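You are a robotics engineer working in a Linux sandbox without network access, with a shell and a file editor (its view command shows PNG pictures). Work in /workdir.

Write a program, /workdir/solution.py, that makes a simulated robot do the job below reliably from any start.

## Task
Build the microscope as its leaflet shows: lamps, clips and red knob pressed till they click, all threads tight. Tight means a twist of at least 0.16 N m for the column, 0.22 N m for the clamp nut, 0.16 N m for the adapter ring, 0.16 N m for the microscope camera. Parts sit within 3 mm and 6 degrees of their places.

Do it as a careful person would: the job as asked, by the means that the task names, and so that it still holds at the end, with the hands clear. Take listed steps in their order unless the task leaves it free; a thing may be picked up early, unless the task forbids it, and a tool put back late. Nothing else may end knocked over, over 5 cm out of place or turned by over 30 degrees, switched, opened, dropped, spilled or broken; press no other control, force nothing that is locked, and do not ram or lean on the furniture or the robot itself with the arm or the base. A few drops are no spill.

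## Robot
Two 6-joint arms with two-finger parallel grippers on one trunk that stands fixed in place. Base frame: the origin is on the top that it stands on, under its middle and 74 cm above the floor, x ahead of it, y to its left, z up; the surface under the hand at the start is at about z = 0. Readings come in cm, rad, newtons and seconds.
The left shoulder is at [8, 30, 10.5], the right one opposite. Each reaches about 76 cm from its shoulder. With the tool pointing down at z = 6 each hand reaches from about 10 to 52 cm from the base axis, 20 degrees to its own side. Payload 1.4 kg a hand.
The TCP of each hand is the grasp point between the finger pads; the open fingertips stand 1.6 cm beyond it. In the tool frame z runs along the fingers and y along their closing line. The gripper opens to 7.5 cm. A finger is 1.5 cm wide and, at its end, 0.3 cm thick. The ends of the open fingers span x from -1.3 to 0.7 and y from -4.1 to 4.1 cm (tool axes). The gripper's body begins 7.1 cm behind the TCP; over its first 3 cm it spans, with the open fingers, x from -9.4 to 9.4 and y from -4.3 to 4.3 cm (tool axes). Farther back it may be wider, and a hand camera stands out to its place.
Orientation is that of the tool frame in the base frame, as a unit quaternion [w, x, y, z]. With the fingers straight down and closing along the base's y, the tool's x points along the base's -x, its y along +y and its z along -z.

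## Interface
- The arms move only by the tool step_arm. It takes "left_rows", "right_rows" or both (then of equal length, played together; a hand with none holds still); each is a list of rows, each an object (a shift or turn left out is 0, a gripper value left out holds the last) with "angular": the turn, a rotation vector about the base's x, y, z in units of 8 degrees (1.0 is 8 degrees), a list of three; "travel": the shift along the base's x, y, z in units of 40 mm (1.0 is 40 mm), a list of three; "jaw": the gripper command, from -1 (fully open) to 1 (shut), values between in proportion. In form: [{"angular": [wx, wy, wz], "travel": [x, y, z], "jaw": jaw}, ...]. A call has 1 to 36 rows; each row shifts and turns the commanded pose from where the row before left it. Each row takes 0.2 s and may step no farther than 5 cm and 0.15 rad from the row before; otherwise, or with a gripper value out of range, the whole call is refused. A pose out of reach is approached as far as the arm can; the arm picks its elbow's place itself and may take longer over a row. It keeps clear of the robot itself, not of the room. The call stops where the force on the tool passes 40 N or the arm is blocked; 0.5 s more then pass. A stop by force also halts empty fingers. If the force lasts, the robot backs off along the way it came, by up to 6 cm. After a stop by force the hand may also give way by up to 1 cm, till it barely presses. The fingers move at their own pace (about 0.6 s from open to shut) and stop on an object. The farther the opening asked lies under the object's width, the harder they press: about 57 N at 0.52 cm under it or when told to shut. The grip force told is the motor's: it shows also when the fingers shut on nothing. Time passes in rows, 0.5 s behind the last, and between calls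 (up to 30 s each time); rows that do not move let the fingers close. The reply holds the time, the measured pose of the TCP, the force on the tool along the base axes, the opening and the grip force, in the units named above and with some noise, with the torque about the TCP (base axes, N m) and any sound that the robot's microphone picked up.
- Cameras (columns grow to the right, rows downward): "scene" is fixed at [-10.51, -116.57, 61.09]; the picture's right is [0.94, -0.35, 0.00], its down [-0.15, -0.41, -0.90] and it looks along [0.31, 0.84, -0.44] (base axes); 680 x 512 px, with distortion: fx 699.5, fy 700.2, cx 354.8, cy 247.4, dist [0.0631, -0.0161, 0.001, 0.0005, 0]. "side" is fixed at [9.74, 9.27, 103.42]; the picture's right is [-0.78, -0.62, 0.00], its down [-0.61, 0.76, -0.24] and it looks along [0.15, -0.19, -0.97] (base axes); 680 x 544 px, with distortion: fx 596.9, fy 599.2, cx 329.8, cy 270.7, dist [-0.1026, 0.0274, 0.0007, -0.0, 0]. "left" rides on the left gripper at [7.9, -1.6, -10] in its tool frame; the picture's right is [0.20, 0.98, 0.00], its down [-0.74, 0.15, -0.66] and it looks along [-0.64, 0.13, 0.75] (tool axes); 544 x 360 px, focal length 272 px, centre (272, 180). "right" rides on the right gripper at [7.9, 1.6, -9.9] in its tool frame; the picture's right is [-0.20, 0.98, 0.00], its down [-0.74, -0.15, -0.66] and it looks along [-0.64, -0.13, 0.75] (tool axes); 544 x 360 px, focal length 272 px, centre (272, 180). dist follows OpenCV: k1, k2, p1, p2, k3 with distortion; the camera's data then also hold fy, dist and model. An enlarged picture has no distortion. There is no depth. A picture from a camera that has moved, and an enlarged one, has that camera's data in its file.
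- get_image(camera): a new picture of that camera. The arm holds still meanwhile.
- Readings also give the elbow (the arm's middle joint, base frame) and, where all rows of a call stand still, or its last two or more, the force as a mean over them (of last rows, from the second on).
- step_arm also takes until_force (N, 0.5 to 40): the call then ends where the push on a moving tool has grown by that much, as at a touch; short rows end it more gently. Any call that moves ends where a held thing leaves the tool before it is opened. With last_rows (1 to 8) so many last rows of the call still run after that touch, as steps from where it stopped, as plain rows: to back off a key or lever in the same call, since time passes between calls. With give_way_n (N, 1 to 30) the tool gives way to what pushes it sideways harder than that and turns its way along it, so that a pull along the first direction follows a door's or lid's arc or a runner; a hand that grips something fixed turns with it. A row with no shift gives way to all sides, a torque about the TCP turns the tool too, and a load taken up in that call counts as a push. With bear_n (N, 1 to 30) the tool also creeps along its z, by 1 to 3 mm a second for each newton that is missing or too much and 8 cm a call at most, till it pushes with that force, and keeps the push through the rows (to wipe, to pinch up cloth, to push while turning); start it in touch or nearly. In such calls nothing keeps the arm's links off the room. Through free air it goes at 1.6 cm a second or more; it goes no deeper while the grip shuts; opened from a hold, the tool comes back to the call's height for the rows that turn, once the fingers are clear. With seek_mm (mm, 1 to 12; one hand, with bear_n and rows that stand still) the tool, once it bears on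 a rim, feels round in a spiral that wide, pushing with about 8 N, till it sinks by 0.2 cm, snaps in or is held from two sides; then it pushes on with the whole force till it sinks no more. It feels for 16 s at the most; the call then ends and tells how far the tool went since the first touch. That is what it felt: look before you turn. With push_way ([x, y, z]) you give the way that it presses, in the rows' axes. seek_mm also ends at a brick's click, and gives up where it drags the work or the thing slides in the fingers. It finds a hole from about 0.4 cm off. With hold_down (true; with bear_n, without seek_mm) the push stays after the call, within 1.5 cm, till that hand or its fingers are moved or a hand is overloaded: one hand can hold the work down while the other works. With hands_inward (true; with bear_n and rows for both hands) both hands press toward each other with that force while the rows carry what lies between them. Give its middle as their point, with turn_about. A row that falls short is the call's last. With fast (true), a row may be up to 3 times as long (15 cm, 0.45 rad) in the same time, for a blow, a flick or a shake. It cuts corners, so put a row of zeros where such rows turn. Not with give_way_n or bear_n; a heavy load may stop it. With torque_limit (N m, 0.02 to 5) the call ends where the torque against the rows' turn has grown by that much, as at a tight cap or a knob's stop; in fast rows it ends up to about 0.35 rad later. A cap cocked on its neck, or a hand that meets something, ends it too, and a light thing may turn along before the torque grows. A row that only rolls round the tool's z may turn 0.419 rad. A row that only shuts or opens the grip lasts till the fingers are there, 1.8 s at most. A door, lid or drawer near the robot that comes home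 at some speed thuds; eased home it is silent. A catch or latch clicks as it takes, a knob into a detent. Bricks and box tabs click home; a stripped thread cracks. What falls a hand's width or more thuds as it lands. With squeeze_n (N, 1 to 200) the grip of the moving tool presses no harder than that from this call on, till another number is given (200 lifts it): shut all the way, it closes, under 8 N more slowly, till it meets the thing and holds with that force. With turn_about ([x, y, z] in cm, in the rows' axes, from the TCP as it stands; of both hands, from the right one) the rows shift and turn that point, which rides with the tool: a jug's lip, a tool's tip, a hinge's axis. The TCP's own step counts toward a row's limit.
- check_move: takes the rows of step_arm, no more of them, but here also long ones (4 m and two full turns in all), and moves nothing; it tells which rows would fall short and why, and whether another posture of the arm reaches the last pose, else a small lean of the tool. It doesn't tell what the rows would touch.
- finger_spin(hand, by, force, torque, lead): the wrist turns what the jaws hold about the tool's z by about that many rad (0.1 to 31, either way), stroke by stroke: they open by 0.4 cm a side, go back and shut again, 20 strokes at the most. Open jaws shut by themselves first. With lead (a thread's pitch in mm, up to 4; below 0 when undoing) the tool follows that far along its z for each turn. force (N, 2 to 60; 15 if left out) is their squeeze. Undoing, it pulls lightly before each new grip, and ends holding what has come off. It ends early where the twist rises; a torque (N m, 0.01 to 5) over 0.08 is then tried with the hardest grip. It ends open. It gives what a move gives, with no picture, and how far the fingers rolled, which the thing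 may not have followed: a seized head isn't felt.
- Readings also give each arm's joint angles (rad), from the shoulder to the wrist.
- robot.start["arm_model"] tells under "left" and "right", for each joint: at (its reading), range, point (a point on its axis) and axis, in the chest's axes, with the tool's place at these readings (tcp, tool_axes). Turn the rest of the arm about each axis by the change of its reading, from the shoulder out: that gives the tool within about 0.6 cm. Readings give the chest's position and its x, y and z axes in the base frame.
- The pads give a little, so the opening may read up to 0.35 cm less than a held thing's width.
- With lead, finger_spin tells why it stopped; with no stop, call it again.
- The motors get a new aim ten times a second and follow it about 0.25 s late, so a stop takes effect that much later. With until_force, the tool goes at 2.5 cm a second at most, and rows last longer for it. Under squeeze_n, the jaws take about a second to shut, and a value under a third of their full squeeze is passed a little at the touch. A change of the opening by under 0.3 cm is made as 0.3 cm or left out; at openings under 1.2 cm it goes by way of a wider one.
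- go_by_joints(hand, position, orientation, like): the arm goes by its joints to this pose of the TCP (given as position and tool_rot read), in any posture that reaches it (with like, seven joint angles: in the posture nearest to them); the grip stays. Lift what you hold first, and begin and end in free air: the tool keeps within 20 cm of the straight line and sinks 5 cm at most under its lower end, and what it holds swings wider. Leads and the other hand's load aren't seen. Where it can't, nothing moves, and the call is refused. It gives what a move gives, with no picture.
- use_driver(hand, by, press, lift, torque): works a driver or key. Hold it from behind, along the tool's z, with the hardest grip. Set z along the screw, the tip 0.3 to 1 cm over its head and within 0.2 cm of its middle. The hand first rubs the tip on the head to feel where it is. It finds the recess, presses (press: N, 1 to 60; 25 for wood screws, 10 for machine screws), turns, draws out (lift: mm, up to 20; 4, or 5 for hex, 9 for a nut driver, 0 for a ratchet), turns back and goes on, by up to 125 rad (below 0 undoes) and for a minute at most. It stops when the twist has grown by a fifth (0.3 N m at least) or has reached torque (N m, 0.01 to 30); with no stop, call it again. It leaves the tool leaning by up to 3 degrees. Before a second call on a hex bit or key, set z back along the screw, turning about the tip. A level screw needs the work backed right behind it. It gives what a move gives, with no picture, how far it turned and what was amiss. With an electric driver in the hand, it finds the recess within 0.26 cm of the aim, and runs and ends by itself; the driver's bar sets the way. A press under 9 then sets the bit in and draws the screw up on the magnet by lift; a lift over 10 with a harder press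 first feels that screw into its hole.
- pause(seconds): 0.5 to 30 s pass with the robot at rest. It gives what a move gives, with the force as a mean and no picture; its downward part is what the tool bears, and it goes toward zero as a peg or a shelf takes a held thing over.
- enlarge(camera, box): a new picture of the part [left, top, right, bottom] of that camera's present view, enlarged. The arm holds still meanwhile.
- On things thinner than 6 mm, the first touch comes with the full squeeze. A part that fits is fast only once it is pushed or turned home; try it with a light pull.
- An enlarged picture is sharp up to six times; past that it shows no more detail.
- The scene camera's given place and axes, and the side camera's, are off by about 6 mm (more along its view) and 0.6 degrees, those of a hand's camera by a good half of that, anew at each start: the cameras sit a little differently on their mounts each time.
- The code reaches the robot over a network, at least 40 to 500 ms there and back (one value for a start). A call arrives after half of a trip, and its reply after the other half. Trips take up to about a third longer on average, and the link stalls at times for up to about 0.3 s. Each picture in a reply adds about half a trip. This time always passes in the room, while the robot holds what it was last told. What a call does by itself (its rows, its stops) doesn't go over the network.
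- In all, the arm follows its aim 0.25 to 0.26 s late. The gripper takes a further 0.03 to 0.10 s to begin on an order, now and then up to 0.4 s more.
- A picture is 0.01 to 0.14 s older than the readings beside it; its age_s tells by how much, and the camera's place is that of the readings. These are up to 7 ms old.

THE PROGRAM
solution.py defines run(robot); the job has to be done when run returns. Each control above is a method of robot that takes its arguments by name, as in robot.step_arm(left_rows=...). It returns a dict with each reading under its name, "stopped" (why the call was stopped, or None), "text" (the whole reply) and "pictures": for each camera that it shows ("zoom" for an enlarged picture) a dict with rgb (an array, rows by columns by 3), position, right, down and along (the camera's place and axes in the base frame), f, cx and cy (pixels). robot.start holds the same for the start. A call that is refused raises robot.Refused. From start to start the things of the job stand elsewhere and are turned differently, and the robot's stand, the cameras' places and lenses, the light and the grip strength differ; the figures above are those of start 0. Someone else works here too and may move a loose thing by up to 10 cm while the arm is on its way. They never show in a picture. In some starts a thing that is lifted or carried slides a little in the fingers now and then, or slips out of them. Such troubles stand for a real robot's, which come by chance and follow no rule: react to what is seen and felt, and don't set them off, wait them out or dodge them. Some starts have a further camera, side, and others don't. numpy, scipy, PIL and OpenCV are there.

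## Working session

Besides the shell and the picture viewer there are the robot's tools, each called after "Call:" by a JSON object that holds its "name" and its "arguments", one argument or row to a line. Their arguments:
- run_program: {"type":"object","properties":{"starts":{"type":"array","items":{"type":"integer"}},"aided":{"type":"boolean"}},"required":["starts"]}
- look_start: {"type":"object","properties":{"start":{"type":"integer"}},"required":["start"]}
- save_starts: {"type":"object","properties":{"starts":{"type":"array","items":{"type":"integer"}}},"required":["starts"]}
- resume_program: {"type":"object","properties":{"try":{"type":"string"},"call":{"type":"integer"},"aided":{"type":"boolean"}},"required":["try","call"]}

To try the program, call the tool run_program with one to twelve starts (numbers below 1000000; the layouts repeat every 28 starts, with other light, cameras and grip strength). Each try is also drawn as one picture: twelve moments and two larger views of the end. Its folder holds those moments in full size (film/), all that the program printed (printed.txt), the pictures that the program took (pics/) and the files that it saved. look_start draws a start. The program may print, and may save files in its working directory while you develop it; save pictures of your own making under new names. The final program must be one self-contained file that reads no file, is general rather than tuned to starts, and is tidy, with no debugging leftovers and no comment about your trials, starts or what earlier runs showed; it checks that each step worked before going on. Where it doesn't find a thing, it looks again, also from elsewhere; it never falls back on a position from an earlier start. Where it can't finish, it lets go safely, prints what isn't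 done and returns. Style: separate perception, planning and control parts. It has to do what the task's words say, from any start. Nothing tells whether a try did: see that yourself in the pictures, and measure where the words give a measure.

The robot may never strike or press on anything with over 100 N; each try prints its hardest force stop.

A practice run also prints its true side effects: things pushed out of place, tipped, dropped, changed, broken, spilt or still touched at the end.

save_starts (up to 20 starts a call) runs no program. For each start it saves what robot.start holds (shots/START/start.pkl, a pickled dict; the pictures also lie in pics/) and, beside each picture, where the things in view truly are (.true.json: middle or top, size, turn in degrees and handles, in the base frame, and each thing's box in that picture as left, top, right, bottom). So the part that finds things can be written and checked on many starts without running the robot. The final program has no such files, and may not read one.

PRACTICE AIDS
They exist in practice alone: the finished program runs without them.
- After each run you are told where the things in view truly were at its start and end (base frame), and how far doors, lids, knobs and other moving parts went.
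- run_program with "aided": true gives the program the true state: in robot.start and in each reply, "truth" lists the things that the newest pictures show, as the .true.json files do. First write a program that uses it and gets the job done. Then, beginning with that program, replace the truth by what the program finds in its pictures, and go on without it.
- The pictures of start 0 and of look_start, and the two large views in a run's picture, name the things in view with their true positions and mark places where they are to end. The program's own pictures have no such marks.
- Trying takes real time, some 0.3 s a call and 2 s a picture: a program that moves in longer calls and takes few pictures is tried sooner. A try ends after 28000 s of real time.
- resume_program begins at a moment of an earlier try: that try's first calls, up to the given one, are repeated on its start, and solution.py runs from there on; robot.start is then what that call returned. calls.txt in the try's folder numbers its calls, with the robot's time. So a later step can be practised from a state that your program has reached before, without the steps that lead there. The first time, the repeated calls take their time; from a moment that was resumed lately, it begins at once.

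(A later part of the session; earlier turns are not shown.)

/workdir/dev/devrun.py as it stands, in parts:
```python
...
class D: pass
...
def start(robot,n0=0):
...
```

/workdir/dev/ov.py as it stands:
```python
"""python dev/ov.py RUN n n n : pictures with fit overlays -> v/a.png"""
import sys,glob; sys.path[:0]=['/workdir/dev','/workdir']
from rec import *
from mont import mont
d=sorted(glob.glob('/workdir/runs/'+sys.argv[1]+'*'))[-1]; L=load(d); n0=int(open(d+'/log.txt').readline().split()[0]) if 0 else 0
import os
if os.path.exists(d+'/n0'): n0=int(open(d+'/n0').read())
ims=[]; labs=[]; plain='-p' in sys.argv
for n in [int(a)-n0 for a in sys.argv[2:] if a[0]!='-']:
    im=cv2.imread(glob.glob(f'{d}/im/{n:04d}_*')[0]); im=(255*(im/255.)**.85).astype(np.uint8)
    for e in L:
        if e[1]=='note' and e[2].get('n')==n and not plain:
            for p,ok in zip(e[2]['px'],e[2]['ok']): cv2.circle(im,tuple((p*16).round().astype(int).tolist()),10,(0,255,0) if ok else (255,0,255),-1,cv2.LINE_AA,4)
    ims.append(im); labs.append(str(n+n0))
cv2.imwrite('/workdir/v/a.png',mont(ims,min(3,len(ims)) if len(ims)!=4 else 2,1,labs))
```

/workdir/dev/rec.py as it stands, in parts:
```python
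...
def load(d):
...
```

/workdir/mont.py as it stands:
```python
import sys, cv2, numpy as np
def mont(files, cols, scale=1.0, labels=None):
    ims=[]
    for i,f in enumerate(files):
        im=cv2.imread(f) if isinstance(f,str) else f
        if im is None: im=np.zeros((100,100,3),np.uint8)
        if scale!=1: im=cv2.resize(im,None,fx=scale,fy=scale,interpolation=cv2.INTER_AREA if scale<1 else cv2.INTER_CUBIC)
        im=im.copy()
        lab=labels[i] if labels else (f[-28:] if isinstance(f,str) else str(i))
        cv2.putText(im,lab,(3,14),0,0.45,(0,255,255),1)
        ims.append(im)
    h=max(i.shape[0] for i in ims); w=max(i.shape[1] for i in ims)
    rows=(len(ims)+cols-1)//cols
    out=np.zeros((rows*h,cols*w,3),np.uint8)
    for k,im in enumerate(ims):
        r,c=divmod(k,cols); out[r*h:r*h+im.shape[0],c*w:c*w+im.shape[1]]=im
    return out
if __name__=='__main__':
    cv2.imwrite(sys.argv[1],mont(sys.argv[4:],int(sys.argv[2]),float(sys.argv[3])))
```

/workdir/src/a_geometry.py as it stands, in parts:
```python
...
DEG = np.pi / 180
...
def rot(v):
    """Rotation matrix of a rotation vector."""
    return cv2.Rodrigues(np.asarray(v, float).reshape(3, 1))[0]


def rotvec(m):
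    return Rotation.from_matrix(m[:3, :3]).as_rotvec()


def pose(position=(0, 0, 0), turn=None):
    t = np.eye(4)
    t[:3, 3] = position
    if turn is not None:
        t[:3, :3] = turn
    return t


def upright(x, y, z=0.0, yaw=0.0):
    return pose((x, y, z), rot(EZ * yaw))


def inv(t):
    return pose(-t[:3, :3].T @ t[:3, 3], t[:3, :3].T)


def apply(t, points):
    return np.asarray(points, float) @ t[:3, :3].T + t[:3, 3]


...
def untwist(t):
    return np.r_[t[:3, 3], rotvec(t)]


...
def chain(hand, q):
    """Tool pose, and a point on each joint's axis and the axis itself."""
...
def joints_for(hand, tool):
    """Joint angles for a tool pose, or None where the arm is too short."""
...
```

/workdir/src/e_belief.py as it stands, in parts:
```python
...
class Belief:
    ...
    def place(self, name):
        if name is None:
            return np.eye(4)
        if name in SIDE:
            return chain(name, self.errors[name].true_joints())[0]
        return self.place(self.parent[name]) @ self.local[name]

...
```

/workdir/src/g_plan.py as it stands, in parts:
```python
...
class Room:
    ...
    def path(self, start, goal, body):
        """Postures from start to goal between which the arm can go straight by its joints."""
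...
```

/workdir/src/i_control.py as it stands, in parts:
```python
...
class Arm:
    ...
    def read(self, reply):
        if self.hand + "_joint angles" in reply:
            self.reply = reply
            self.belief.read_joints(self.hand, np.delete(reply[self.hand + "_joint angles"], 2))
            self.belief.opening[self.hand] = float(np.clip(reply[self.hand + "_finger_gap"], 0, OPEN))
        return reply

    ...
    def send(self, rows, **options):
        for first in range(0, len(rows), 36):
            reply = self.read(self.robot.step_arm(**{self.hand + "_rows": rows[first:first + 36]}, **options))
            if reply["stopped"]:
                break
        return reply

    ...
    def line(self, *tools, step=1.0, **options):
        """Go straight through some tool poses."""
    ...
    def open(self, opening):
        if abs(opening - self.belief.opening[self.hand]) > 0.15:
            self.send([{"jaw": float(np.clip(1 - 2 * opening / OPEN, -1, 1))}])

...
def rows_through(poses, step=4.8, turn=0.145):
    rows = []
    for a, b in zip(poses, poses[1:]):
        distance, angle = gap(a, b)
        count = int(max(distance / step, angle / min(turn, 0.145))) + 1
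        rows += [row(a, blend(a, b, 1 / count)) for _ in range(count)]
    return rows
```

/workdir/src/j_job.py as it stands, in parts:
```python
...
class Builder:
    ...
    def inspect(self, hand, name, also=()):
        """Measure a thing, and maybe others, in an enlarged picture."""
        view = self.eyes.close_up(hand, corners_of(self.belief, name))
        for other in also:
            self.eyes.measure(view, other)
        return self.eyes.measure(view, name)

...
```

```bash
cd /workdir; cat > dev/txt.py <<'E'
"""python dev/txt.py RUN [from to]: one line per call"""
import sys,glob,os; sys.path[:0]=['/workdir/dev']
from rec import *
d=sorted(glob.glob('/workdir/runs/'+sys.argv[1]+'*'))[-1]; L=load(d)
n0=int(open(d+'/n0').read()) if os.path.exists(d+'/n0') else 0
a,b=(int(sys.argv[2]),int(sys.argv[3])) if len(sys.argv)>3 else (0,1e9)
for n,name,kw,r in L:
    if name in('note','start','get_image','enlarge') or not a<=n+n0<=b: continue
    hs=[h for h in('left','right') if h+'_rows' in kw] or [kw.get('hand','right')]
    extra=[l for l in r['text'].split('\n') if not l.startswith(('left_','right_','time','chest'))]
    o={k:v for k,v in kw.items() if not k.endswith('rows')}
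    if len(sys.argv)<=3 and not extra and not r['stopped']: continue
    h=hs[0]
    print(n+n0,name if name!='step_arm' else '',h[0],len(kw.get(h+'_rows',[])),o or '',r['time'],'p',r[h+'_position'],'F',r[h+'_ft_force'],'T',r[h+'_ft_torque'],'g',r[h+'_finger_gap'],r['stopped'] or '',extra or '')
E
python dev/txt.py 011; tail -n +151 runs/011_start0/log.txt | grep -v fit | cut -c1-110; cat runs/011_start0/printed.txt
```

```text
1  l 5  1.6 p [39.77, 29.54, 17.9] F [-2.9, 1.1, -1.7] T [-0.01, -0.03, -0.04] g 7.49  ["left joints allow a turn about the tool's z of: [2.094, -2.094]"]
2  r 9  4.0 p [39.85, -29.87, 25.26] F [0.6, -0.4, -2.3] T [0.0, -0.01, 0.03] g 7.49  ["right joints allow a turn about the tool's z of: [2.094, -2.094]"]
3  l 14  8.6 p [36.03, -1.29, 16.16] F [1.3, -0.9, -0.5] T [0.02, 0.02, -0.05] g 7.49  ["left joints allow a turn about the tool's z of: [4.014, -0.175]"]
5  l 6  14.3 p [38.56, 13.23, 18.04] F [-3.3, 0.3, -1.5] T [-0.08, -0.06, -0.02] g 7.49  ["left joints allow a turn about the tool's z of: [4.014, -0.175]"]
7  l 7  19.3 p [21.22, 9.33, 18.46] F [-1.2, 0.3, -1.1] T [0.0, -0.05, 0.01] g 7.49  ["left joints allow a turn about the tool's z of: [4.189, 0.0]"]
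9  l 29  27.4 p [33.6, 19.74, 15.19] F [0.5, -1.3, 0.7] T [0.0, -0.07, 0.03] g 7.49  ["left joints allow a turn about the tool's z of: [0.524, -3.665]"]
11  l 9  31.9 p [28.88, 9.27, 16.65] F [2.5, -1.4, 2.1] T [0.02, 0.02, -0.03] g 7.49  ["left joints allow a turn about the tool's z of: [1.047, -3.142]"]
13  r 24  38.6 p [30.83, -12.73, 18.24] F [1.7, 1.8, 1.6] T [0.04, 0.03, -0.04] g 7.49  ["right joints allow a turn about the tool's z of: [4.014, -0.349]"]
15  r 6  41.6 p [24.29, -24.8, 16.37] F [0.9, -0.1, 0.4] T [0.03, 0.01, 0.02] g 7.49  ["right joints allow a turn about the tool's z of: [4.014, -0.524]"]
17  r 6  45.7 p [28.08, -36.52, 16.05] F [0.4, 0.9, 1.3] T [-0.02, 0.0, -0.03] g 7.49  ["right joints allow a turn about the tool's z of: [4.189, -0.175]"]
19  r 1  49.0 p [28.11, -36.49, 15.97] F [-0.4, -0.6, -0.6] T [-0.01, 0.02, 0.02] g 3.5  ["right joints allow a turn about the tool's z of: [4.189, -0.175]"]
20  l 16  52.9 p [25.65, 34.2, 21.1] F [-1.4, 0.9, -3.2] T [-0.02, -0.08, -0.07] g 7.49  ["left joints allow a turn about the tool's z of: [2.269, -2.269]"]
21  r 24  58.4 p [31.88, 11.74, 5.54] F [-0.5, -0.7, -0.3] T [-0.04, 0.01, -0.02] g 3.5  ["right joints allow a turn about the tool's z of: [2.094, -2.094]"]
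24  r 3  60.0 p [32.4, 13.07, 3.56] F [0.9, 3.2, 0.3] T [-0.1, 0.01, 0.0] g 3.5  ["right joints allow a turn about the tool's z of: [2.094, -2.094]"]
26  r 4  61.6 p [32.63, 13.72, 1.4] F [-1.1, -0.7, -0.7] T [-0.02, 0.01, -0.01] g 3.5  ["right joints allow a turn about the tool's z of: [2.094, -2.094]"]
27  r 1  62.4 p [32.8, 13.84, 1.41] F [-1.9, -2.2, -0.6] T [0.03, -0.03, 0.01] g 3.5  ["right joints allow a turn about the tool's z of: [2.094, -2.094]"]
28  r 1  63.1 p [32.85, 13.81, 1.45] F [-0.4, -0.6, -0.8] T [-0.04, 0.0, 0.02] g 3.5  ["right joints allow a turn about the tool's z of: [2.094, -2.094]"]
29  r 1 {'squeeze_n': 200} 64.1 p [32.81, 13.83, 1.43] F [0.3, -0.5, -0.8] T [0.01, -0.02, 0.0] g 2.06  ["right joints allow a turn about the tool's z of: [2.094, -2.094]"]
30  r 3  65.3 p [32.76, 13.73, 2.28] F [-1.2, -0.7, -0.7] T [0.01, -0.04, 0.01] g 2.06  ["right joints allow a turn about the tool's z of: [2.094, -2.094]"]
32  r 16  69.6 p [29.96, -13.87, 6.02] F [1.3, 1.7, 0.2] T [0.03, 0.0, -0.01] g 2.06  ["right joints allow a turn about the tool's z of: [1.396, -2.793]"]
35  l 23  75.7 p [33.13, -1.75, 10.24] F [0.4, 0.5, -0.1] T [0.0, -0.01, 0.01] g 7.49  ["left joints allow a turn about the tool's z of: [1.047, -3.142]"]
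38  r 2  77.1 p [29.65, -14.37, 5.2] F [-0.4, -0.2, 2.3] T [-0.06, 0.02, -0.03] g 2.06  ["right joints allow a turn about the tool's z of: [1.396, -1.222]"]
41  r 1  78.3 p [29.75, -14.06, 4.83] F [1.7, 1.2, 0.3] T [0.02, -0.03, 0.05] g 2.06  ["right joints allow a turn about the tool's z of: [1.396, -1.047]"]
44  r 1  79.6 p [29.69, -14.04, 4.71] F [-0.5, -1.1, -1.0] T [0.01, -0.01, 0.04] g 2.06  ["right joints allow a turn about the tool's z of: [1.396, -1.047]"]
47  r 3  81.3 p [29.68, -13.91, 4.39] F [0.8, -0.7, 0.1] T [0.0, 0.04, 0.0] g 2.06  ["right joints allow a turn about the tool's z of: [1.396, -1.047]"]
48  r 4 {'bear_n': 12, 'seek_mm': 4, 'push_way': [0, 0, -1]} 98.9 p [29.65, -13.96, 3.52] F [-2.5, -0.4, 9.8] T [-0.02, 0.05, 0.0] g 2.06  ["right joints allow a turn about the tool's z of: [1.396, -2.793]", 'the right tool went since the first touch: [-0.06, 0.0, -0.04]']
51  r 8 {'bear_n': 20, 'push_way': [0, 0, -1]} 101.5 p [29.67, -13.94, 3.41] F [-5.4, -3.3, 20.8] T [0.01, 0.01, -0.03] g 2.06  ["right joints allow a turn about the tool's z of: [1.396, -2.793]", 'heard: snap']
52  r 8 {'bear_n': 30, 'push_way': [0, 0, -1]} 103.7 p [29.68, -14.06, 3.08] F [-9.2, -4.3, 30.2] T [0.15, -0.1, -0.03] g 2.04  ["right joints allow a turn about the tool's z of: [1.396, -2.793]"]
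55  r 1  105.2 p [29.89, -13.84, 2.71] F [-7.7, -3.7, 23.0] T [-0.11, -0.02, -0.11] g 3.17  ["right joints allow a turn about the tool's z of: [1.396, -2.793]"]
56  r 5  106.9 p [27.27, -13.96, 3.39] F [2.6, 0.7, 0.3] T [-0.07, -0.01, -0.02] g 3.14  ["right joints allow a turn about the tool's z of: [1.396, -2.967]"]
59  r 1  109.1 p [27.0, -13.8, 3.35] F [0.7, 1.0, -0.7] T [-0.04, -0.03, -0.05] g 2.45  ["right joints allow a turn about the tool's z of: [1.396, -2.967]"]
60  r 24  115.0 p [33.96, -38.64, 7.36] F [1.1, -0.4, 1.1] T [0.02, 0.0, 0.01] g 2.45  ["right joints allow a turn about the tool's z of: [2.269, -2.094]"]
63  r 3  116.8 p [34.51, -39.04, 5.02] F [0.2, 0.1, 0.0] T [0.01, 0.0, 0.0] g 2.45  ["right joints allow a turn about the tool's z of: [2.269, -2.094]"]
65  r 4  118.4 p [35.37, -39.37, 2.91] F [-0.2, -0.2, 0.1] T [0.01, 0.04, 0.03] g 2.45  ["right joints allow a turn about the tool's z of: [2.269, -2.094]"]
66  r 1  119.2 p [35.46, -39.31, 2.74] F [-0.8, 1.2, -0.6] T [-0.09, -0.07, 0.0] g 2.45  ["right joints allow a turn about the tool's z of: [2.269, -2.094]"]
67  r 1  120.0 p [35.49, -39.17, 2.81] F [1.6, -1.3, -0.7] T [0.01, -0.05, 0.05] g 2.45  ["right joints allow a turn about the tool's z of: [2.269, -2.094]"]
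68  r 1 {'squeeze_n': 200} 121.0 p [35.5, -39.22, 2.81] F [-1.7, -0.8, 0.5] T [0.06, -0.04, 0.08] g 1.03  ["right joints allow a turn about the tool's z of: [2.269, -2.094]"]
69  r 4  122.4 p [35.4, -39.13, 4.33] F [0.1, 0.2, -0.4] T [-0.03, 0.01, 0.01] g 0.96  ["right joints allow a turn about the tool's z of: [2.269, -2.094]"]
71  l 22  127.8 p [25.55, 33.84, 20.98] F [-1.7, 0.8, -2.0] T [-0.02, -0.1, -0.08] g 7.49  ["left joints allow a turn about the tool's z of: [2.269, -2.269]"]
72  r 26  134.1 p [39.48, -5.06, 7.12] F [-1.5, -1.2, -0.1] T [-0.01, 0.03, 0.07] g 0.96  ["right joints allow a turn about the tool's z of: [0.873, -3.142]"]
75  l 19  139.5 p [42.11, 7.23, 10.75] F [-5.9, 0.2, -0.7] T [0.01, -0.04, 0.0] g 7.49  ["left joints allow a turn about the tool's z of: [0.349, -3.84]"]
78  r 2  141.0 p [39.06, -4.95, 5.27] F [4.7, 3.6, 1.2] T [-0.1, -0.01, -0.05] g 0.96  ["right joints allow a turn about the tool's z of: [0.873, -0.698]"]
81  r 1  142.4 p [39.11, -4.92, 5.12] F [1.9, 2.6, 0.4] T [-0.05, 0.02, -0.01] g 0.96  ["right joints allow a turn about the tool's z of: [0.873, -0.698]"]
84  r 1  143.8 p [39.15, -5.02, 5.12] F [-0.3, 0.3, -0.9] T [0.0, -0.01, -0.01] g 0.96  ["right joints allow a turn about the tool's z of: [0.873, -0.698]"]
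87  r 1  145.2 p [39.08, -5.08, 5.24] F [-0.8, -1.2, -1.1] T [0.0, -0.03, -0.01] g 0.96  ["right joints allow a turn about the tool's z of: [0.873, -0.873]"]
90  r 1  146.6 p [39.25, -5.07, 5.53] F [-0.1, 0.2, 0.0] T [0.01, 0.02, -0.03] g 0.96  ["right joints allow a turn about the tool's z of: [0.873, -0.873]"]
93  r 4  148.7 p [39.3, -5.1, 5.16] F [0.7, 0.2, 0.0] T [0.04, 0.01, 0.03] g 0.96  ["right joints allow a turn about the tool's z of: [0.873, -0.873]"]
94  r 4 {'bear_n': 12, 'seek_mm': 4, 'push_way': [0, 0, -1]} 166.7 p [39.24, -5.05, 4.24] F [-1.9, 0.6, 11.5] T [-0.09, 0.04, -0.07] g 0.96  ["right joints allow a turn about the tool's z of: [0.873, -0.698]", 'the right tool went since the first touch: [-0.03, 0.01, -0.01]']
97  r 8 {'bear_n': 20, 'push_way': [0, 0, -1]} 169.4 p [39.2, -5.05, 4.15] F [-2.6, -1.2, 18.9] T [0.01, 0.05, -0.05] g 0.96  ["right joints allow a turn about the tool's z of: [0.873, -0.349]"]
98  r 8 {'bear_n': 30, 'push_way': [0, 0, -1]} 171.6 p [39.19, -5.04, 4.06] F [-7.0, -2.8, 26.6] T [-0.04, 0.01, -0.08] g 0.96  ["right joints allow a turn about the tool's z of: [0.873, -0.175]"]
101  r 1  173.1 p [39.54, -4.71, 3.28] F [-4.1, -1.6, 24.6] T [-0.17, 0.11, -0.1] g 2.09  ["right joints allow a turn about the tool's z of: [0.873, -0.175]"]
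102  r 5  174.8 p [39.16, -4.47, 3.44] F [2.1, -0.1, 3.3] T [0.01, -0.03, 0.01] g 2.06  ["right joints allow a turn about the tool's z of: [0.873, -0.698]"]
105  r 1  176.9 p [39.24, -4.35, 3.39] F [0.7, -1.1, 4.1] T [-0.04, 0.03, 0.01] g 2.76  ["right joints allow a turn about the tool's z of: [0.873, -0.698]"]
106  r 21  182.0 p [30.73, -30.61, 8.46] F [-0.8, 0.8, 1.3] T [0.04, 0.05, -0.03] g 2.76  ["right joints allow a turn about the tool's z of: [2.443, -1.92]"]
109  r 3  183.7 p [31.83, -30.43, 6.32] F [-0.2, 0.3, 1.5] T [0.0, 0.06, 0.03] g 2.76  ["right joints allow a turn about the tool's z of: [2.443, -1.92]"]
111  r 6  185.7 p [31.93, -30.3, 2.88] F [-0.1, -0.9, 0.6] T [-0.01, 0.02, 0.04] g 2.76  ["right joints allow a turn about the tool's z of: [2.443, -1.92]"]
112  r 1  186.5 p [31.63, -30.26, 2.56] F [-0.3, 0.0, -0.5] T [0.04, 0.0, 0.04] g 2.76  ["right joints allow a turn about the tool's z of: [2.443, -1.92]"]
113  r 1  187.3 p [31.66, -30.5, 2.69] F [-0.1, -0.3, -1.4] T [0.01, -0.04, 0.01] g 2.76  ["right joints allow a turn about the tool's z of: [2.443, -1.92]"]
114  r 1 {'squeeze_n': 200} 188.3 p [31.71, -30.48, 2.74] F [-1.3, -0.1, 0.1] T [-0.02, -0.01, -0.03] g 1.39  ["right joints allow a turn about the tool's z of: [2.443, -1.92]"]
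115  r 5  189.9 p [31.64, -30.57, 5.01] F [-1.0, -0.3, -2.9] T [0.02, -0.05, 0.02] g 1.39  ["right joints allow a turn about the tool's z of: [2.443, -1.92]"]
117  l 19  194.7 p [25.68, 33.68, 21.16] F [0.9, 0.0, 2.6] T [0.01, -0.01, -0.01] g 7.49  ["left joints allow a turn about the tool's z of: [2.269, -2.269]"]
118  r 26  201.8 p [41.44, -1.39, 6.68] F [-0.7, -0.9, -0.5] T [0.0, 0.07, 0.02] g 1.39  ["right joints allow a turn about the tool's z of: [1.396, -2.793]"]
121  l 16  206.8 p [40.78, 10.48, 14.8] F [-3.9, -0.5, -2.3] T [0.07, -0.03, 0.02] g 7.49  ["left joints allow a turn about the tool's z of: [0.873, -3.316]"]
124  r 2  208.4 p [41.41, -1.32, 5.59] F [1.0, 1.5, 1.0] T [0.0, -0.01, 0.02] g 1.39  ["right joints allow a turn about the tool's z of: [1.396, -0.349]"]
127  r 1  209.8 p [41.4, -1.34, 5.53] F [-0.3, 0.0, 0.4] T [-0.02, -0.04, -0.01] g 1.39  ["right joints allow a turn about the tool's z of: [1.396, -0.524]"]
130  r 4  211.7 p [41.35, -1.45, 5.0] F [1.0, 2.1, 1.3] T [-0.06, 0.03, -0.05] g 1.39  ["right joints allow a turn about the tool's z of: [1.396, -0.698]"]
131  r 4 {'bear_n': 12, 'seek_mm': 4, 'push_way': [0, 0, -1]} 229.5 p [41.48, -1.44, 4.18] F [-6.5, -2.0, 10.4] T [-0.05, 0.09, -0.03] g 1.39  ["right joints allow a turn about the tool's z of: [1.396, -1.047]", 'the right tool went since the first touch: [-0.01, -0.02, -0.02]']
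134  r 8 {'bear_n': 20, 'push_way': [0, 0, -1]} 232.2 p [41.45, -1.41, 4.12] F [-7.8, -3.0, 20.8] T [-0.06, 0.13, -0.04] g 1.39  ["right joints allow a turn about the tool's z of: [1.396, -1.047]"]
135  r 8 {'bear_n': 30, 'push_way': [0, 0, -1]} 234.4 p [41.43, -1.37, 3.99] F [-11.6, -4.2, 24.8] T [-0.28, 0.23, -0.08] g 1.39  ["right joints allow a turn about the tool's z of: [1.396, -0.873]"]
138  r 1  235.9 p [42.26, -1.2, 2.95] F [1.1, 1.6, 0.8] T [-0.07, 0.01, 0.0] g 2.4 stopped in row 1 (right hand): the force on the tool passed its limit at 40 N (the readings are from after the stop); the commanded pose is now the measured one ["right joints allow a turn about the tool's z of: [1.396, -0.873]", 'stops so far: 1, the hardest at 40 N', 'stopped in row 1 (right hand): the force on the tool passed its limit at 40 N (the readings are from after the stop); the commanded pose is now the measured one']
139  r 8  238.1 p [37.83, -1.37, 8.01] F [-1.0, -2.1, -2.2] T [0.07, 0.04, 0.02] g 2.4  ["right joints allow a turn about the tool's z of: [1.396, -0.349]", 'stops so far: 1, the hardest at 40 N']
93 None 148.70 [0.05 0.12 0.9  0.42 0.31 0.03] [0.7, 0.2, 0.0] ['left_position: [42.15, 7.15, 10.67]', 'left_t
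94 None 166.70 [ 0.08  0.15 -0.04  1.04  0.47  0.63] [-1.9, 0.6, 11.5] ['left_position: [42.12, 7.13, 10.65]',
96 [0.06 0.15 0.01 1.1  0.48 0.67]
97 None 169.40 [ 0.11  0.16 -0.01  1.68  0.4   0.87] [-2.6, -1.2, 18.9] ['left_position: [42.12, 7.13, 10.65]'
98 None 171.60 [ 0.09  0.1  -0.14  2.41  0.7   1.44] [-7.0, -2.8, 26.6] ['left_position: [42.12, 7.13, 10.65]'
100 [ 0.07  0.15 -0.02  2.58  0.75  1.5 ]
104 END [-0.23  0.57 -0.78  2.59  0.83  1.39]
104 TAKE lamp 1 right 35.00
113 at grasp [ 0.15 -0.06 -0.02 -0.    0.    0.  ]
114 width 1.39 1.50
116 in hand [ 0.04  0.14  0.19  0.02 -0.   -0.03]
120 own [ 0.11  0.25  2.56  0.83 -0.    0.25] [0.02 0.05 0.02 0.01 0.   0.01]
123 both [ 0.1   0.14  2.59  0.81 -0.1   0.28] [0.02 0.02 0.02 0.   0.   0.01]
124 moved [ 0.06  0.11  1.46  0.16 -0.32 -0.03]
126 seen [ 0.03  0.1   1.44  0.23 -0.23 -0.07]
127 moved [ 0.02  0.03  1.33 -0.04 -0.25  0.01]
129 seen [ 0.    0.04  1.38  0.06 -0.17  0.01]
129 SAVED lamp 1
130 None 211.70 [-0.   -0.06  0.89 -0.1   0.09 -0.  ] [1.0, 2.1, 1.3] ['left_position: [40.76, 10.43, 14.82]',
131 None 229.50 [ 0.05  0.14  0.05  0.86  0.17 -0.13] [-6.5, -2.0, 10.4] ['left_position: [40.8, 10.43, 14.84]
133 [ 0.03  0.16  0.1   0.93  0.2  -0.1 ]
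134 None 232.20 [0.06 0.18 0.03 1.26 0.02 0.75] [-7.8, -3.0, 20.8] ['left_position: [40.8, 10.43, 14.84]', 'le
135 None 234.40 [-0.02  0.13  0.01  2.48  0.09  1.36] [-11.6, -4.2, 24.8] ['left_position: [40.8, 10.43, 14.84
137 [0.01 0.16 0.07 2.55 0.05 1.38]
141 END [-0.2   0.96 -1.01  3.91 -0.08  1.27]
```

```bash
cd /workdir; python dev/ov.py 011 64 70 74 77 91 92
```

```text
(no output)
```

View /workdir/v/a.png

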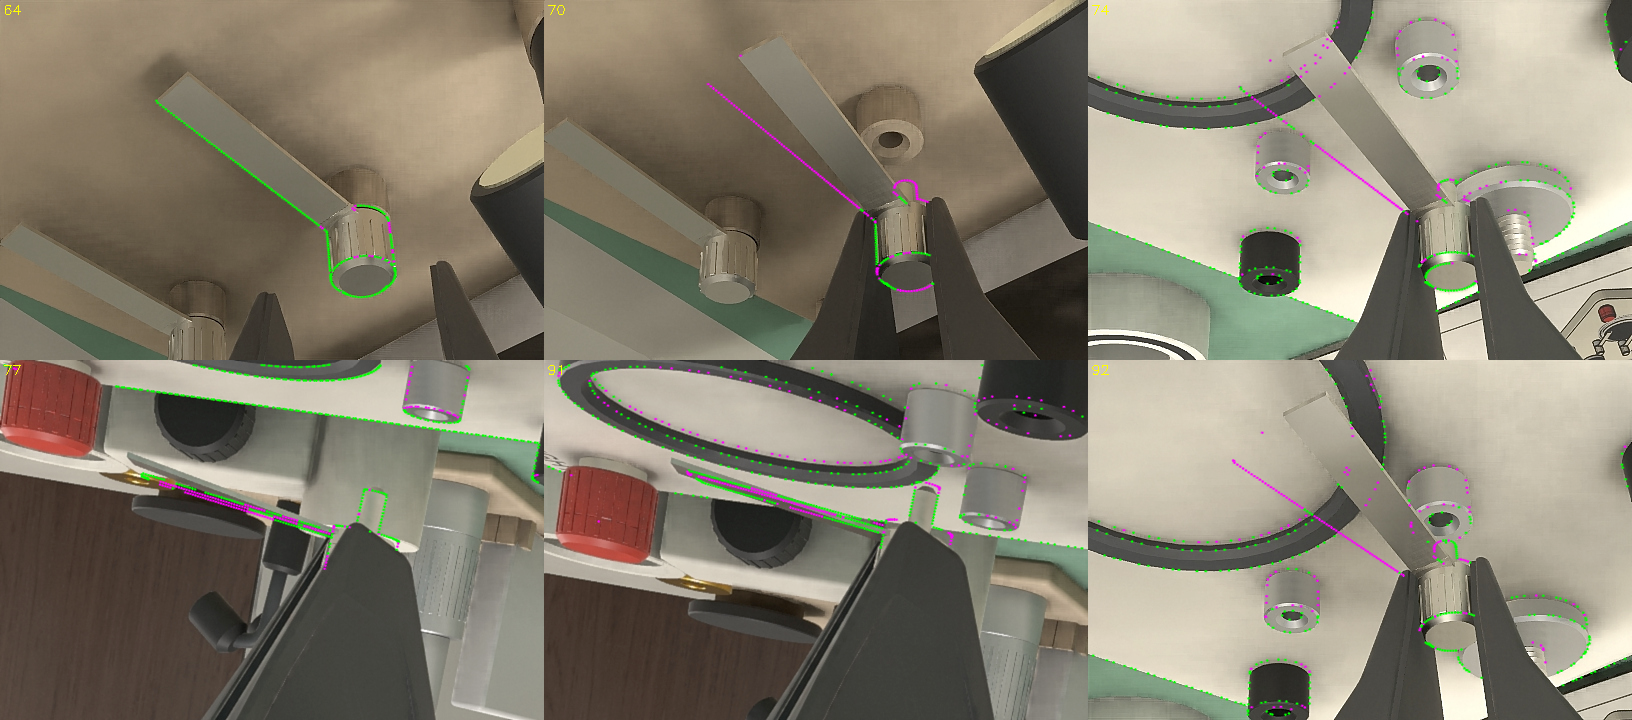

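```bash
cd /workdir; python dev/ov.py 011 49 53 99 103 132 136 -p
```

```text
(no output)
```

View /workdir/v/a.png

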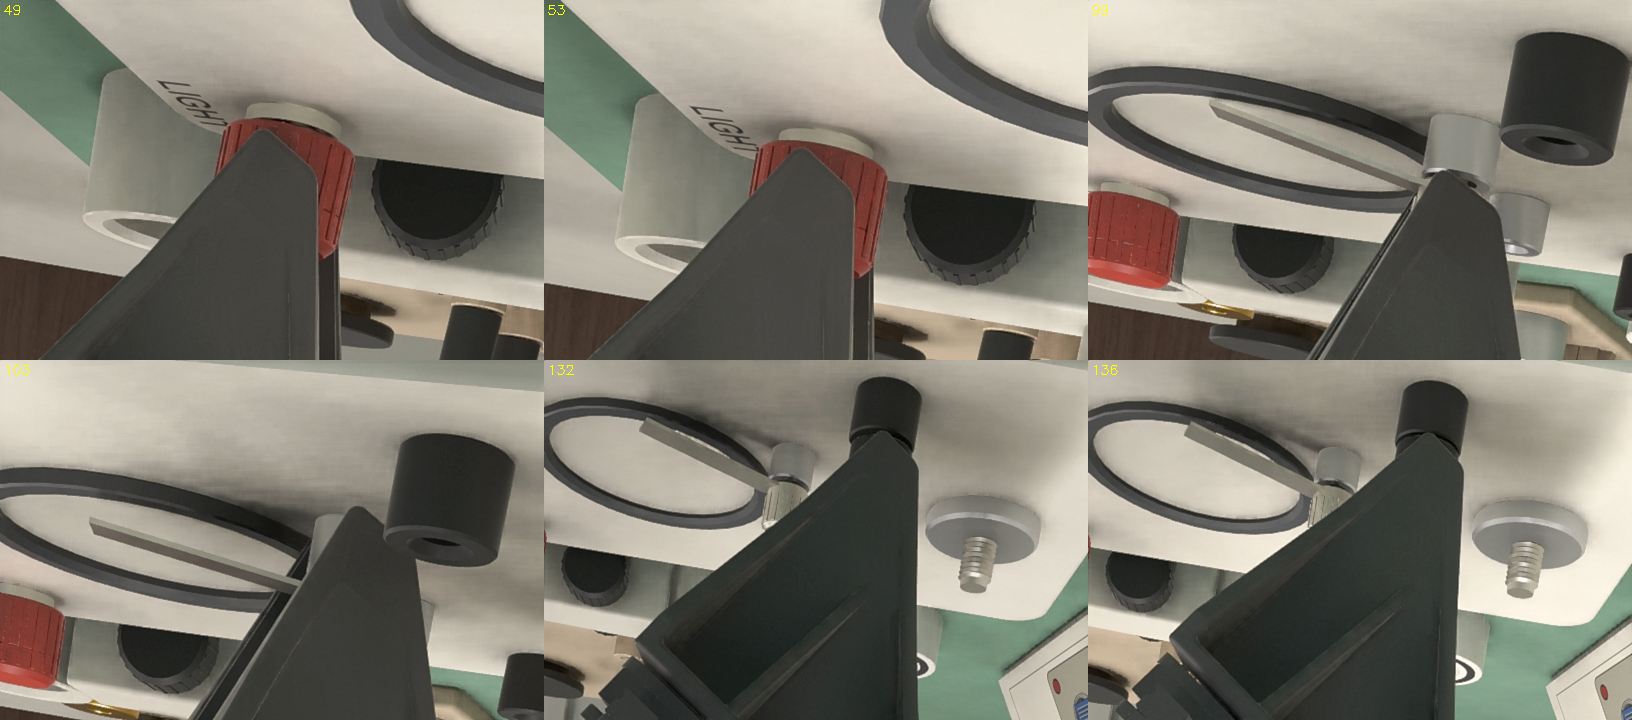

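```bash
cd /workdir; cat >> dev/devrun.py <<'E'
def resume(robot,run,tag):
    """belief from a checkpoint; robot.start is the reply of that call"""
    import glob
    d=sorted(glob.glob('/workdir/runs/'+run+'*'))[-1]
    S=pickle.load(open(f'{d}/state_{tag}.pkl','rb')); open('n0','w').write(str(S['call']))
    robot=start(robot,S['call']); b=Builder(robot,S['belief'])
    for k,v in S.get('attrs',{}).items(): setattr(b,k,v)
    return robot,b,b.belief,S
def heard(r): return [l for l in r['text'].split('\n') if not l.startswith(('left_','right_','time','chest','left joints','right joints','stops so'))]
E
cat > solution.py <<'E'
import sys; sys.path.insert(0,'/workdir/dev')
from devrun import *
def run(robot):
    robot,b,B,S=resume(robot,'011','lamp 1'); t=S['t']; h=t.hand; a=b.arms[h]; name='lamp 1'
    hold=lambda: inv(B.place(name))@a.tool
    seat=lambda z: B.place('base')@PARTS[name].seat@upright(0,0,z)
    miss=lambda: untwist(inv(seat(0))@B.place(name))*(1,1,1,57,57,57)
    def tell(r): print(D.rec.n+D.n0-1,miss(),r[h+'_ft_force'],r[h+'_ft_torque'],heard(r) or ''); return r
    r=tell(a.line(seat(0.6)@hold(),step=.3))
    for i in range(16):
        F=np.array(r[h+'_ft_force']); want=seat(0)@hold(); now=a.tool
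        lat=F*(1,1,0); lat=lat*max(0,1-1.5/(np.linalg.norm(lat)+1e-9))*0.025
        w=rotvec(want@inv(now))*0.8
        r=tell(a.send([{'travel':((lat-EZ*0.22)/4).tolist(),'angular':(w/8/DEG).tolist()},{},{}]))
        if 'snap' in r['text'] or r['stopped'] or r[h+'_ft_force'][2]>37: break
    b.inspect('left',name,['base']); b.inspect('right',name,['base'])
    for i in range(8):
        F=np.array(r[h+'_ft_force']); want=seat(0)@hold(); now=a.tool
        if F[2]<3: break
        r=tell(a.send([{'travel':(F*0.02/4).tolist(),'angular':(rotvec(want@inv(now))*0.8/8/DEG).tolist()},{},{}]))
    a.open(2.4); tell(a.reply); b.inspect('left',name,['base'])
E
```

```text
(no output)
```

Call:
{"name": "resume_program", "arguments": {
  "try": "011_start0",
  "call": 129
}}

```text
start 0: the program ran to its end; ended at 242 s after 29 calls; force stops 0; side effects: none; picture: runs/012_start0/film.png
truly, at the start (base frame, cm): microscope base middle [37.6, -6.6, 2.0], turned -84.0 degrees; stage plate middle [25.7, -41.9, 1.8], turned -75.0 degrees; collar middle [12.3, 4.8, 0.6], turned -98.0 degrees; lamp bracket middle [28.3, 8.7, 1.0], turned -92.0 degrees; ring light middle [44.2, -21.2, 1.1], turned -75.0 degrees; spacer tube middle [22.8, 17.0, 2.3], turned -99.0 degrees; focus arm middle [30.8, -21.0, 2.0], turned -89.0 degrees; screen bracket middle [45.6, 17.5, 0.9], turned -104.0 degrees; brass washer middle [25.2, -33.6, 1.7], turned -75.0 degrees; zoom lens middle [34.6, 21.3, 4.8], turned -89.0 degrees; small monitor middle [40.9, -39.0, 4.4], turned -75.0 degrees; stage clip middle [34.0, -40.3, 1.9], turned -75.0 degrees; spot lamp middle [31.1, -31.0, 4.4], turned -75.0 degrees; stage clip middle [35.1, -44.7, 1.9], turned -75.0 degrees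; spot lamp middle [32.3, -35.6, 4.4], turned -75.0 degrees; dimmer knob middle [32.1, 15.3, 0.9], turned -65.0 degrees
truly, at the end (base frame, cm): microscope base middle [37.6, -6.6, 2.0], turned -84.0 degrees; stage plate middle [25.1, -41.4, 1.8], turned -77.0 degrees; collar middle [12.3, 4.8, 0.6], turned -98.0 degrees; lamp bracket middle [28.3, 8.7, 1.0], turned -92.0 degrees; ring light middle [44.2, -21.2, 1.1], turned -75.0 degrees; spacer tube middle [22.8, 17.0, 2.3], turned -99.0 degrees; focus arm middle [30.8, -21.0, 2.0], turned -89.0 degrees; screen bracket middle [45.6, 17.5, 0.9], turned -104.0 degrees; brass washer middle [24.9, -33.2, 1.7], turned -77.0 degrees; zoom lens middle [34.6, 21.3, 4.8], turned -89.0 degrees; small monitor middle [40.4, -39.1, 4.4], turned -77.0 degrees; stage clip middle [37.4, -3.6, 3.2], turned -110.0 degrees; spot lamp middle [39.9, -0.5, 5.7], turned -85.0 degrees; stage clip middle [34.4, -44.4, 1.9], turned -83.0 degrees; spot lamp middle [31.7, -35.5, 4.3], turned -76.0 degrees; dimmer knob middle [29.7, -13.2, 3.2], turned -122.0 degrees
130 [ 0.    0.02  0.74  0.07 -0.04 -0.08] [1.8, 0.2, -0.1] [-0.04, 0.02, -0.04] 
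131 [ 0.05 -0.01  0.35 -0.07 -0.15 -0.11] [0.4, -0.6, 1.3] [-0.05, -0.01, -0.01] 
132 [ 0.04 -0.02  0.1  -0.07 -0.15 -0.09] [0.6, -0.1, 1.4] [-0.05, 0.02, -0.02] 
133 [-0.06  0.09  0.21  0.41  0.35 -0.06] [1.5, 2.0, 1.7] [0.01, 0.0, 0.03] 
134 [-0.04  0.03  0.09  0.14  0.14 -0.04] [-0.4, -0.5, 0.4] [-0.05, -0.01, 0.02] 
135 [-0.04  0.03  0.09  0.14  0.14 -0.04] [-1.4, -0.9, 2.2] [-0.01, -0.03, -0.03] 
136 [-0.02  0.04  0.09  0.18  0.08 -0.08] [-1.2, -1.0, 3.9] [-0.01, -0.01, -0.02] 
137 [-0.01  0.05  0.09  0.16 -0.12  0.39] [-1.2, 0.2, 4.7] [-0.02, 0.01, -0.03] 
138 [-0.    0.04  0.09  0.17 -0.01  0.06] [-2.1, -1.3, 5.7] [-0.05, 0.0, -0.02] 
139 [0.01 0.05 0.11 0.28 0.03 0.04] [-1.9, -1.6, 6.9] [0.02, -0.02, -0.03] 
140 [-0.    0.09  0.12  0.35  0.06  0.13] [-3.4, -2.1, 6.2] [-0.05, 0.01, -0.02] 
141 [-0.    0.07  0.14  0.31  0.09  0.04] [-2.6, -1.7, 6.1] [-0.01, -0.01, -0.03] 
142 [-0.01  0.09  0.12  0.35  0.13  0.04] [-2.9, -1.9, 7.5] [0.02, 0.02, 0.01] 
143 [ 0.01  0.02  0.04  0.16  0.08 -0.2 ] [-3.1, -2.3, 8.2] [0.01, -0.02, -0.03] 
144 [-0.    0.06  0.05  0.24  0.02 -0.  ] [-4.0, -2.1, 8.4] [0.05, 0.02, 0.0] 
145 [ 0.    0.05  0.05  0.21 -0.05  0.16] [-3.5, -2.6, 11.1] [0.0, 0.01, -0.04] 
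146 [ 0.    0.07  0.03  0.28 -0.04  0.14] [-3.4, -3.2, 11.6] [-0.03, -0.02, -0.03] 
149 [0.02 0.07 0.1  0.27 0.07 0.03] [-3.7, -1.9, 11.6] [-0.02, -0.04, -0.03] 
150 [-0.01  0.05  0.1   0.2   0.15  0.08] [-4.0, -1.1, 10.4] [0.02, -0.06, -0.06] 
151 [-0.03  0.02  0.15  0.06  0.29 -0.1 ] [-1.9, -2.5, 9.5] [-0.01, -0.08, -0.02] 
152 [-0.03  0.06  0.14  0.01  0.17 -0.14] [-2.2, -3.1, 7.6] [-0.01, 0.0, -0.01] 
153 [-0.01  0.04  0.15  0.    0.17 -0.14] [-2.3, -2.5, 7.2] [0.02, -0.04, -0.04] 
154 [-0.01  0.04  0.15  0.    0.17 -0.14] [-2.2, -1.2, 7.1] [-0.01, -0.01, 0.0] 
155 [-0.01  0.04  0.15  0.    0.17 -0.14] [-2.6, -0.4, 6.0] [0.01, -0.04, 0.02] 
156 [-0.    0.05  0.19 -0.14 -0.08  0.07] [-0.7, -0.2, 6.3] [0.08, -0.06, 0.0] 
157 [ 0.15 -0.22 -1.01 -1.58 -0.97  0.01] [0.8, 1.3, 0.4] [-0.05, -0.07, 0.01]
```

```bash
cd /workdir; cat > t7.py <<'E'
import sys; sys.path[:0]=['dev','src']
from rec import *
from a_geometry import *
np.set_printoptions(suppress=True,precision=3,linewidth=200)
L=load('runs/012_start0'); h='right'; cmd=None; rows=[]
for n,name,kw,r in L:
    if name=='note' or h+'_joint angles' not in r or name not in('start','step_arm'): continue
    q=np.delete(r[h+'_joint angles'],2); T,P,A=chain(h,q)
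    if cmd is None: cmd=T.copy()
    for w in kw.get(h+'_rows',[]):
        cmd=pose(cmd[:3,3]+4*np.array(w.get('travel',[0,0,0])),rot(np.array(w.get('angular',[0,0,0]))*8*DEG)@cmd[:3,:3])
    F=np.array(r.get(h+'_mean force',r[h+'_ft_force'])); M=np.array(r[h+'_ft_torque'])
    tau=np.array([A[j]@(np.cross(T[:3,3]-P[j],F)/100+M) for j in range(6)])
    dq=q-joints_for(h,cmd)
    print(n+129,dq,tau,untwist(T@inv(cmd))[3:]/DEG,T[:3,3]-cmd[:3,3])
E
python t7.py
```

```text
129 [ 0. -0.  0. -0.  0.  0.] [-0.243  0.1    0.103  0.047  0.101 -0.05 ] [0. 0. 0.] [0. 0. 0.]
130 [-0.    -0.001 -0.004  0.005  0.002  0.001] [-0.484  0.004 -0.342 -0.291  0.187  0.019] [-0.031 -0.081 -0.116] [ 0.044 -0.024  0.146]
131 [-0.002  0.001 -0.001  0.002  0.003  0.002] [ 0.208 -0.342 -0.539 -0.303 -0.014  0.031] [-0.172 -0.017 -0.295] [ 0.058 -0.128 -0.024]
132 [ 0.001  0.003 -0.003  0.005  0.005  0.004] [-0.026 -0.191 -0.403 -0.241  0.043  0.02 ] [-0.295  0.02  -0.266] [-0.002 -0.061 -0.051]
133 [-0.001 -0.003 -0.004  0.003  0.005  0.005] [-0.    -1.262 -1.098 -0.369  0.079 -0.006] [ 0.13  -0.369 -0.408] [ 0.13  -0.016  0.262]
134 [ 0.001 -0.008 -0.001  0.003  0.005  0.006] [-0.087 -0.166  0.486  0.54   0.098 -0.113] [ 0.214 -0.408 -0.342] [ 0.018 -0.002  0.37 ]
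135 [ 0.001 -0.012 -0.003  0.007  0.004  0.007] [-0.126 -1.354 -0.585  0.139  0.177 -0.03 ] [ 0.338 -0.503 -0.376] [ 0.018 -0.002  0.59 ]
136 [ 0.001 -0.017 -0.005  0.011  0.006  0.007] [ 0.085 -2.306 -1.293 -0.019  0.159 -0.023] [ 0.385 -0.67  -0.453] [ 0.042 -0.026  0.816]
137 [ 0.001 -0.021 -0.006  0.013  0.005 -0.001] [ 0.252 -2.26  -1.257  0.004  0.09  -0.007] [ 0.332 -0.768 -0.023] [ 0.042 -0.022  1.037]
138 [ 0.002 -0.025 -0.008  0.017  0.008 -0.001] [ 0.285 -2.345 -0.998  0.289  0.119 -0.062] [ 0.308 -0.946 -0.051] [ 0.044 -0.038  1.257]
139 [ 0.002 -0.03  -0.009  0.019  0.01  -0.002] [ 0.285 -2.917 -1.342  0.225  0.126 -0.027] [ 0.357 -1.205 -0.025] [ 0.072 -0.041  1.493]
140 [ 0.001 -0.034 -0.01   0.019  0.011 -0.004] [ 0.233 -2.353 -0.605  0.651  0.142 -0.107] [ 0.472 -1.474  0.015] [ 0.172 -0.06   1.722]
141 [ 0.001 -0.039 -0.012  0.021  0.012 -0.004] [ 0.014 -2.534 -0.415  0.891  0.225 -0.129] [ 0.575 -1.705  0.023] [ 0.212 -0.031  1.96 ]
142 [ 0.002 -0.043 -0.012  0.019  0.014 -0.005] [ 0.287 -3.84  -2.092  0.021  0.165 -0.057] [ 0.721 -1.982  0.051] [0.258 0.003 2.162]
143 [ 0.004 -0.046 -0.013  0.023  0.016 -0.001] [-0.18  -3.288 -1.031  0.698  0.34  -0.128] [ 0.766 -2.08  -0.075] [0.195 0.058 2.304]
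144 [ 0.004 -0.048 -0.019  0.027  0.017 -0.002] [ 0.156 -3.994 -1.801  0.351  0.212 -0.085] [ 0.819 -2.275 -0.036] [0.278 0.107 2.536]
145 [ 0.004 -0.05  -0.024  0.031  0.018 -0.005] [ 0.295 -4.642 -2.122  0.401  0.255 -0.079] [ 0.818 -2.424  0.132] [0.335 0.142 2.754]
146 [ 0.005 -0.052 -0.028  0.033  0.021 -0.008] [ 0.581 -5.25  -2.781  0.104  0.232 -0.06 ] [ 0.802 -2.677  0.234] [0.415 0.184 2.958]
149 [ 0.004 -0.05  -0.02   0.021  0.021 -0.007] [ 0.29  -4.337 -1.851  0.481  0.275 -0.102] [ 0.925 -2.822  0.156] [0.475 0.197 2.704]
150 [ 0.004 -0.047 -0.014  0.008  0.02  -0.008] [ 0.514 -4.067 -2.015  0.172  0.146  0.   ] [ 1.088 -2.954  0.217] [0.528 0.261 2.466]
151 [ 0.001 -0.045 -0.011  0.     0.017 -0.006] [ 0.104 -3.62  -1.756  0.191  0.29  -0.075] [ 1.334 -2.948  0.006] [0.622 0.235 2.313]
152 [ 0.    -0.04  -0.011 -0.005  0.017 -0.004] [-0.036 -2.593 -0.764  0.613  0.229 -0.119] [ 1.42  -2.951 -0.11 ] [0.705 0.282 2.128]
153 [ 0.    -0.038 -0.009 -0.01   0.016 -0.002] [ 0.192 -3.098 -1.55   0.124  0.175 -0.016] [ 1.557 -2.936 -0.216] [0.733 0.328 1.989]
154 [-0.    -0.034 -0.008 -0.015  0.014  0.   ] [ 0.09  -2.669 -1.524 -0.045  0.179 -0.045] [ 1.694 -2.92  -0.322] [0.779 0.378 1.845]
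155 [-0.001 -0.032 -0.006 -0.02   0.013  0.002] [-0.048 -2.266 -1.118  0.102  0.206 -0.076] [ 1.831 -2.905 -0.429] [0.823 0.402 1.703]
156 [-0.003 -0.027 -0.012 -0.018  0.011 -0.001] [ 0.138 -2.607 -1.489 -0.099  0.123  0.002] [ 1.741 -2.76  -0.333] [0.891 0.407 1.625]
157 [-0.003 -0.002 -0.012 -0.013  0.008  0.001] [ 0.126 -0.917 -0.569 -0.064  0.1   -0.034] [ 0.735 -1.4   -0.367] [0.65  0.258 0.507]
```

```bash
cd /workdir
cat > solution.py <<'E'
import sys; sys.path.insert(0,'/workdir/dev')
from devrun import *
K=np.array([80,80,80,10,10,10.])
def run(robot):
    robot,b,B,S=resume(robot,'011','lamp 1'); t=S['t']; h=t.hand; a=b.arms[h]; name='lamp 1'
    hold=lambda: inv(B.place(name))@a.tool
    seat=lambda z: B.place('base')@PARTS[name].seat@upright(0,0,z)
    miss=lambda: untwist(inv(seat(0))@B.place(name))*(1,1,1,57,57,57)
    def tell(r): print(D.rec.n+D.n0-1,miss(),r.get(h+'_mean force',r[h+'_ft_force']),r[h+'_ft_torque'],heard(r) or ''); return r
    r=tell(a.line(seat(0.3)@hold(),step=.3))
    q0=a.error.q.copy(); T,P,A=chain(h,q0); tip=apply(T@inv(hold()),(0,0,-.5))
    aim=lambda F: chain(h,q0+np.array([A[j]@np.cross(tip-P[j],-EZ*F)/100 for j in range(6)])/K)[0]
    last=0
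    for F in (5,10,15,20,25,30,34,37):
        r=tell(a.send(rows_through([aim(f) for f in np.linspace(last,F,4)])+[{}]*3)); last=F
        if 'snap' in r['text'] or r['stopped']: break
    b.inspect('left',name,['base'])
    if not r['stopped']: tell(a.send(rows_through([aim(f) for f in np.linspace(last,0,10)])+[{}]*3))
    b.inspect('left',name,['base'])
    a.open(2.4); tell(a.reply); b.inspect('left',name,['base'])
E
```

```text
(no output)
```

Call:
{"name": "resume_program", "arguments": {
  "try": "011_start0",
  "call": 129
}}

```text
start 0: the program ran to its end; ended at 226 s after 12 calls; force stops 0; side effects: none; picture: runs/013_start0/film.png
truly, at the start (base frame, cm): microscope base middle [37.6, -6.6, 2.0], turned -84.0 degrees; stage plate middle [25.7, -41.9, 1.8], turned -75.0 degrees; collar middle [12.3, 4.8, 0.6], turned -98.0 degrees; lamp bracket middle [28.3, 8.7, 1.0], turned -92.0 degrees; ring light middle [44.2, -21.2, 1.1], turned -75.0 degrees; spacer tube middle [22.8, 17.0, 2.3], turned -99.0 degrees; focus arm middle [30.8, -21.0, 2.0], turned -89.0 degrees; screen bracket middle [45.6, 17.5, 0.9], turned -104.0 degrees; brass washer middle [25.2, -33.6, 1.7], turned -75.0 degrees; zoom lens middle [34.6, 21.3, 4.8], turned -89.0 degrees; small monitor middle [40.9, -39.0, 4.4], turned -75.0 degrees; stage clip middle [34.0, -40.3, 1.9], turned -75.0 degrees; spot lamp middle [31.1, -31.0, 4.4], turned -75.0 degrees; stage clip middle [35.1, -44.7, 1.9], turned -75.0 degrees; spot lamp middle [32.3, -35.6, 4.4], turned -75.0 degrees; dimmer knob middle [32.1, 15.3, 0.9], turned -65.0 degrees
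truly, at the end (base frame, cm): microscope base middle [37.6, -6.5, 2.0], turned -84.0 degrees; stage plate middle [25.1, -41.4, 1.8], turned -77.0 degrees; collar middle [12.3, 4.8, 0.6], turned -98.0 degrees; lamp bracket middle [28.3, 8.7, 1.0], turned -92.0 degrees; ring light middle [44.2, -21.2, 1.1], turned -75.0 degrees; spacer tube middle [22.8, 17.0, 2.3], turned -99.0 degrees; focus arm middle [30.8, -21.0, 2.0], turned -89.0 degrees; screen bracket middle [45.6, 17.5, 0.9], turned -104.0 degrees; brass washer middle [24.9, -33.2, 1.7], turned -77.0 degrees; zoom lens middle [34.6, 21.3, 4.8], turned -89.0 degrees; small monitor middle [40.4, -39.1, 4.4], turned -77.0 degrees; stage clip middle [37.4, -3.6, 3.2], turned -110.0 degrees; spot lamp middle [39.9, -0.5, 5.7], turned -82.0 degrees; stage clip middle [34.4, -44.4, 1.9], turned -83.0 degrees; spot lamp middle [31.7, -35.5, 4.3], turned -76.0 degrees; dimmer knob middle [29.7, -13.2, 3.2], turned -122.0 degrees
130 [-0.    0.    0.46  0.1   0.11 -0.06] [0.1, 0.1, 1.7] [-0.04, -0.01, -0.01] 
131 [ 0.03 -0.06  0.06 -0.17 -0.1  -0.04] [0.05, -0.04, 5.8] [0.02, -0.08, 0.03] 
132 [ 0.02 -0.09  0.04 -0.12  0.06 -0.22] [-0.5, -0.84, 10.23] [0.03, -0.08, -0.03] 
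133 [ 0.04 -0.17 -0.05 -0.61 -0.13 -0.06] [-0.35, -0.51, 14.29] [0.06, -0.15, -0.04] 
134 [ 0.16 -0.27 -0.16 -0.71 -0.35  0.01] [-0.35, -0.28, 18.68] [-0.12, -0.13, 0.01] 
135 [ 0.37 -0.48 -0.64 -1.67 -1.27  0.11] [-1.52, -1.36, 23.2] [0.09, -0.22, -0.02] 
136 [ 0.45 -0.57 -0.86 -1.89 -1.54  0.09] [-0.5, -1.36, 27.43] [0.04, -0.23, -0.01] 
137 [ 0.13  0.09  0.19  0.29 -0.44 -0.02] [-1.68, -2.7, 30.53] [0.06, -0.01, -0.04] ['stopped in row 6 (right hand): the arm was blocked (hand on something outside); the commanded pose is now the measured one']
140 [ 0.24 -0.28 -0.1  -0.61 -0.78  0.05] [-0.48, -0.76, 0.46] [0.03, -0.01, 0.02]
```

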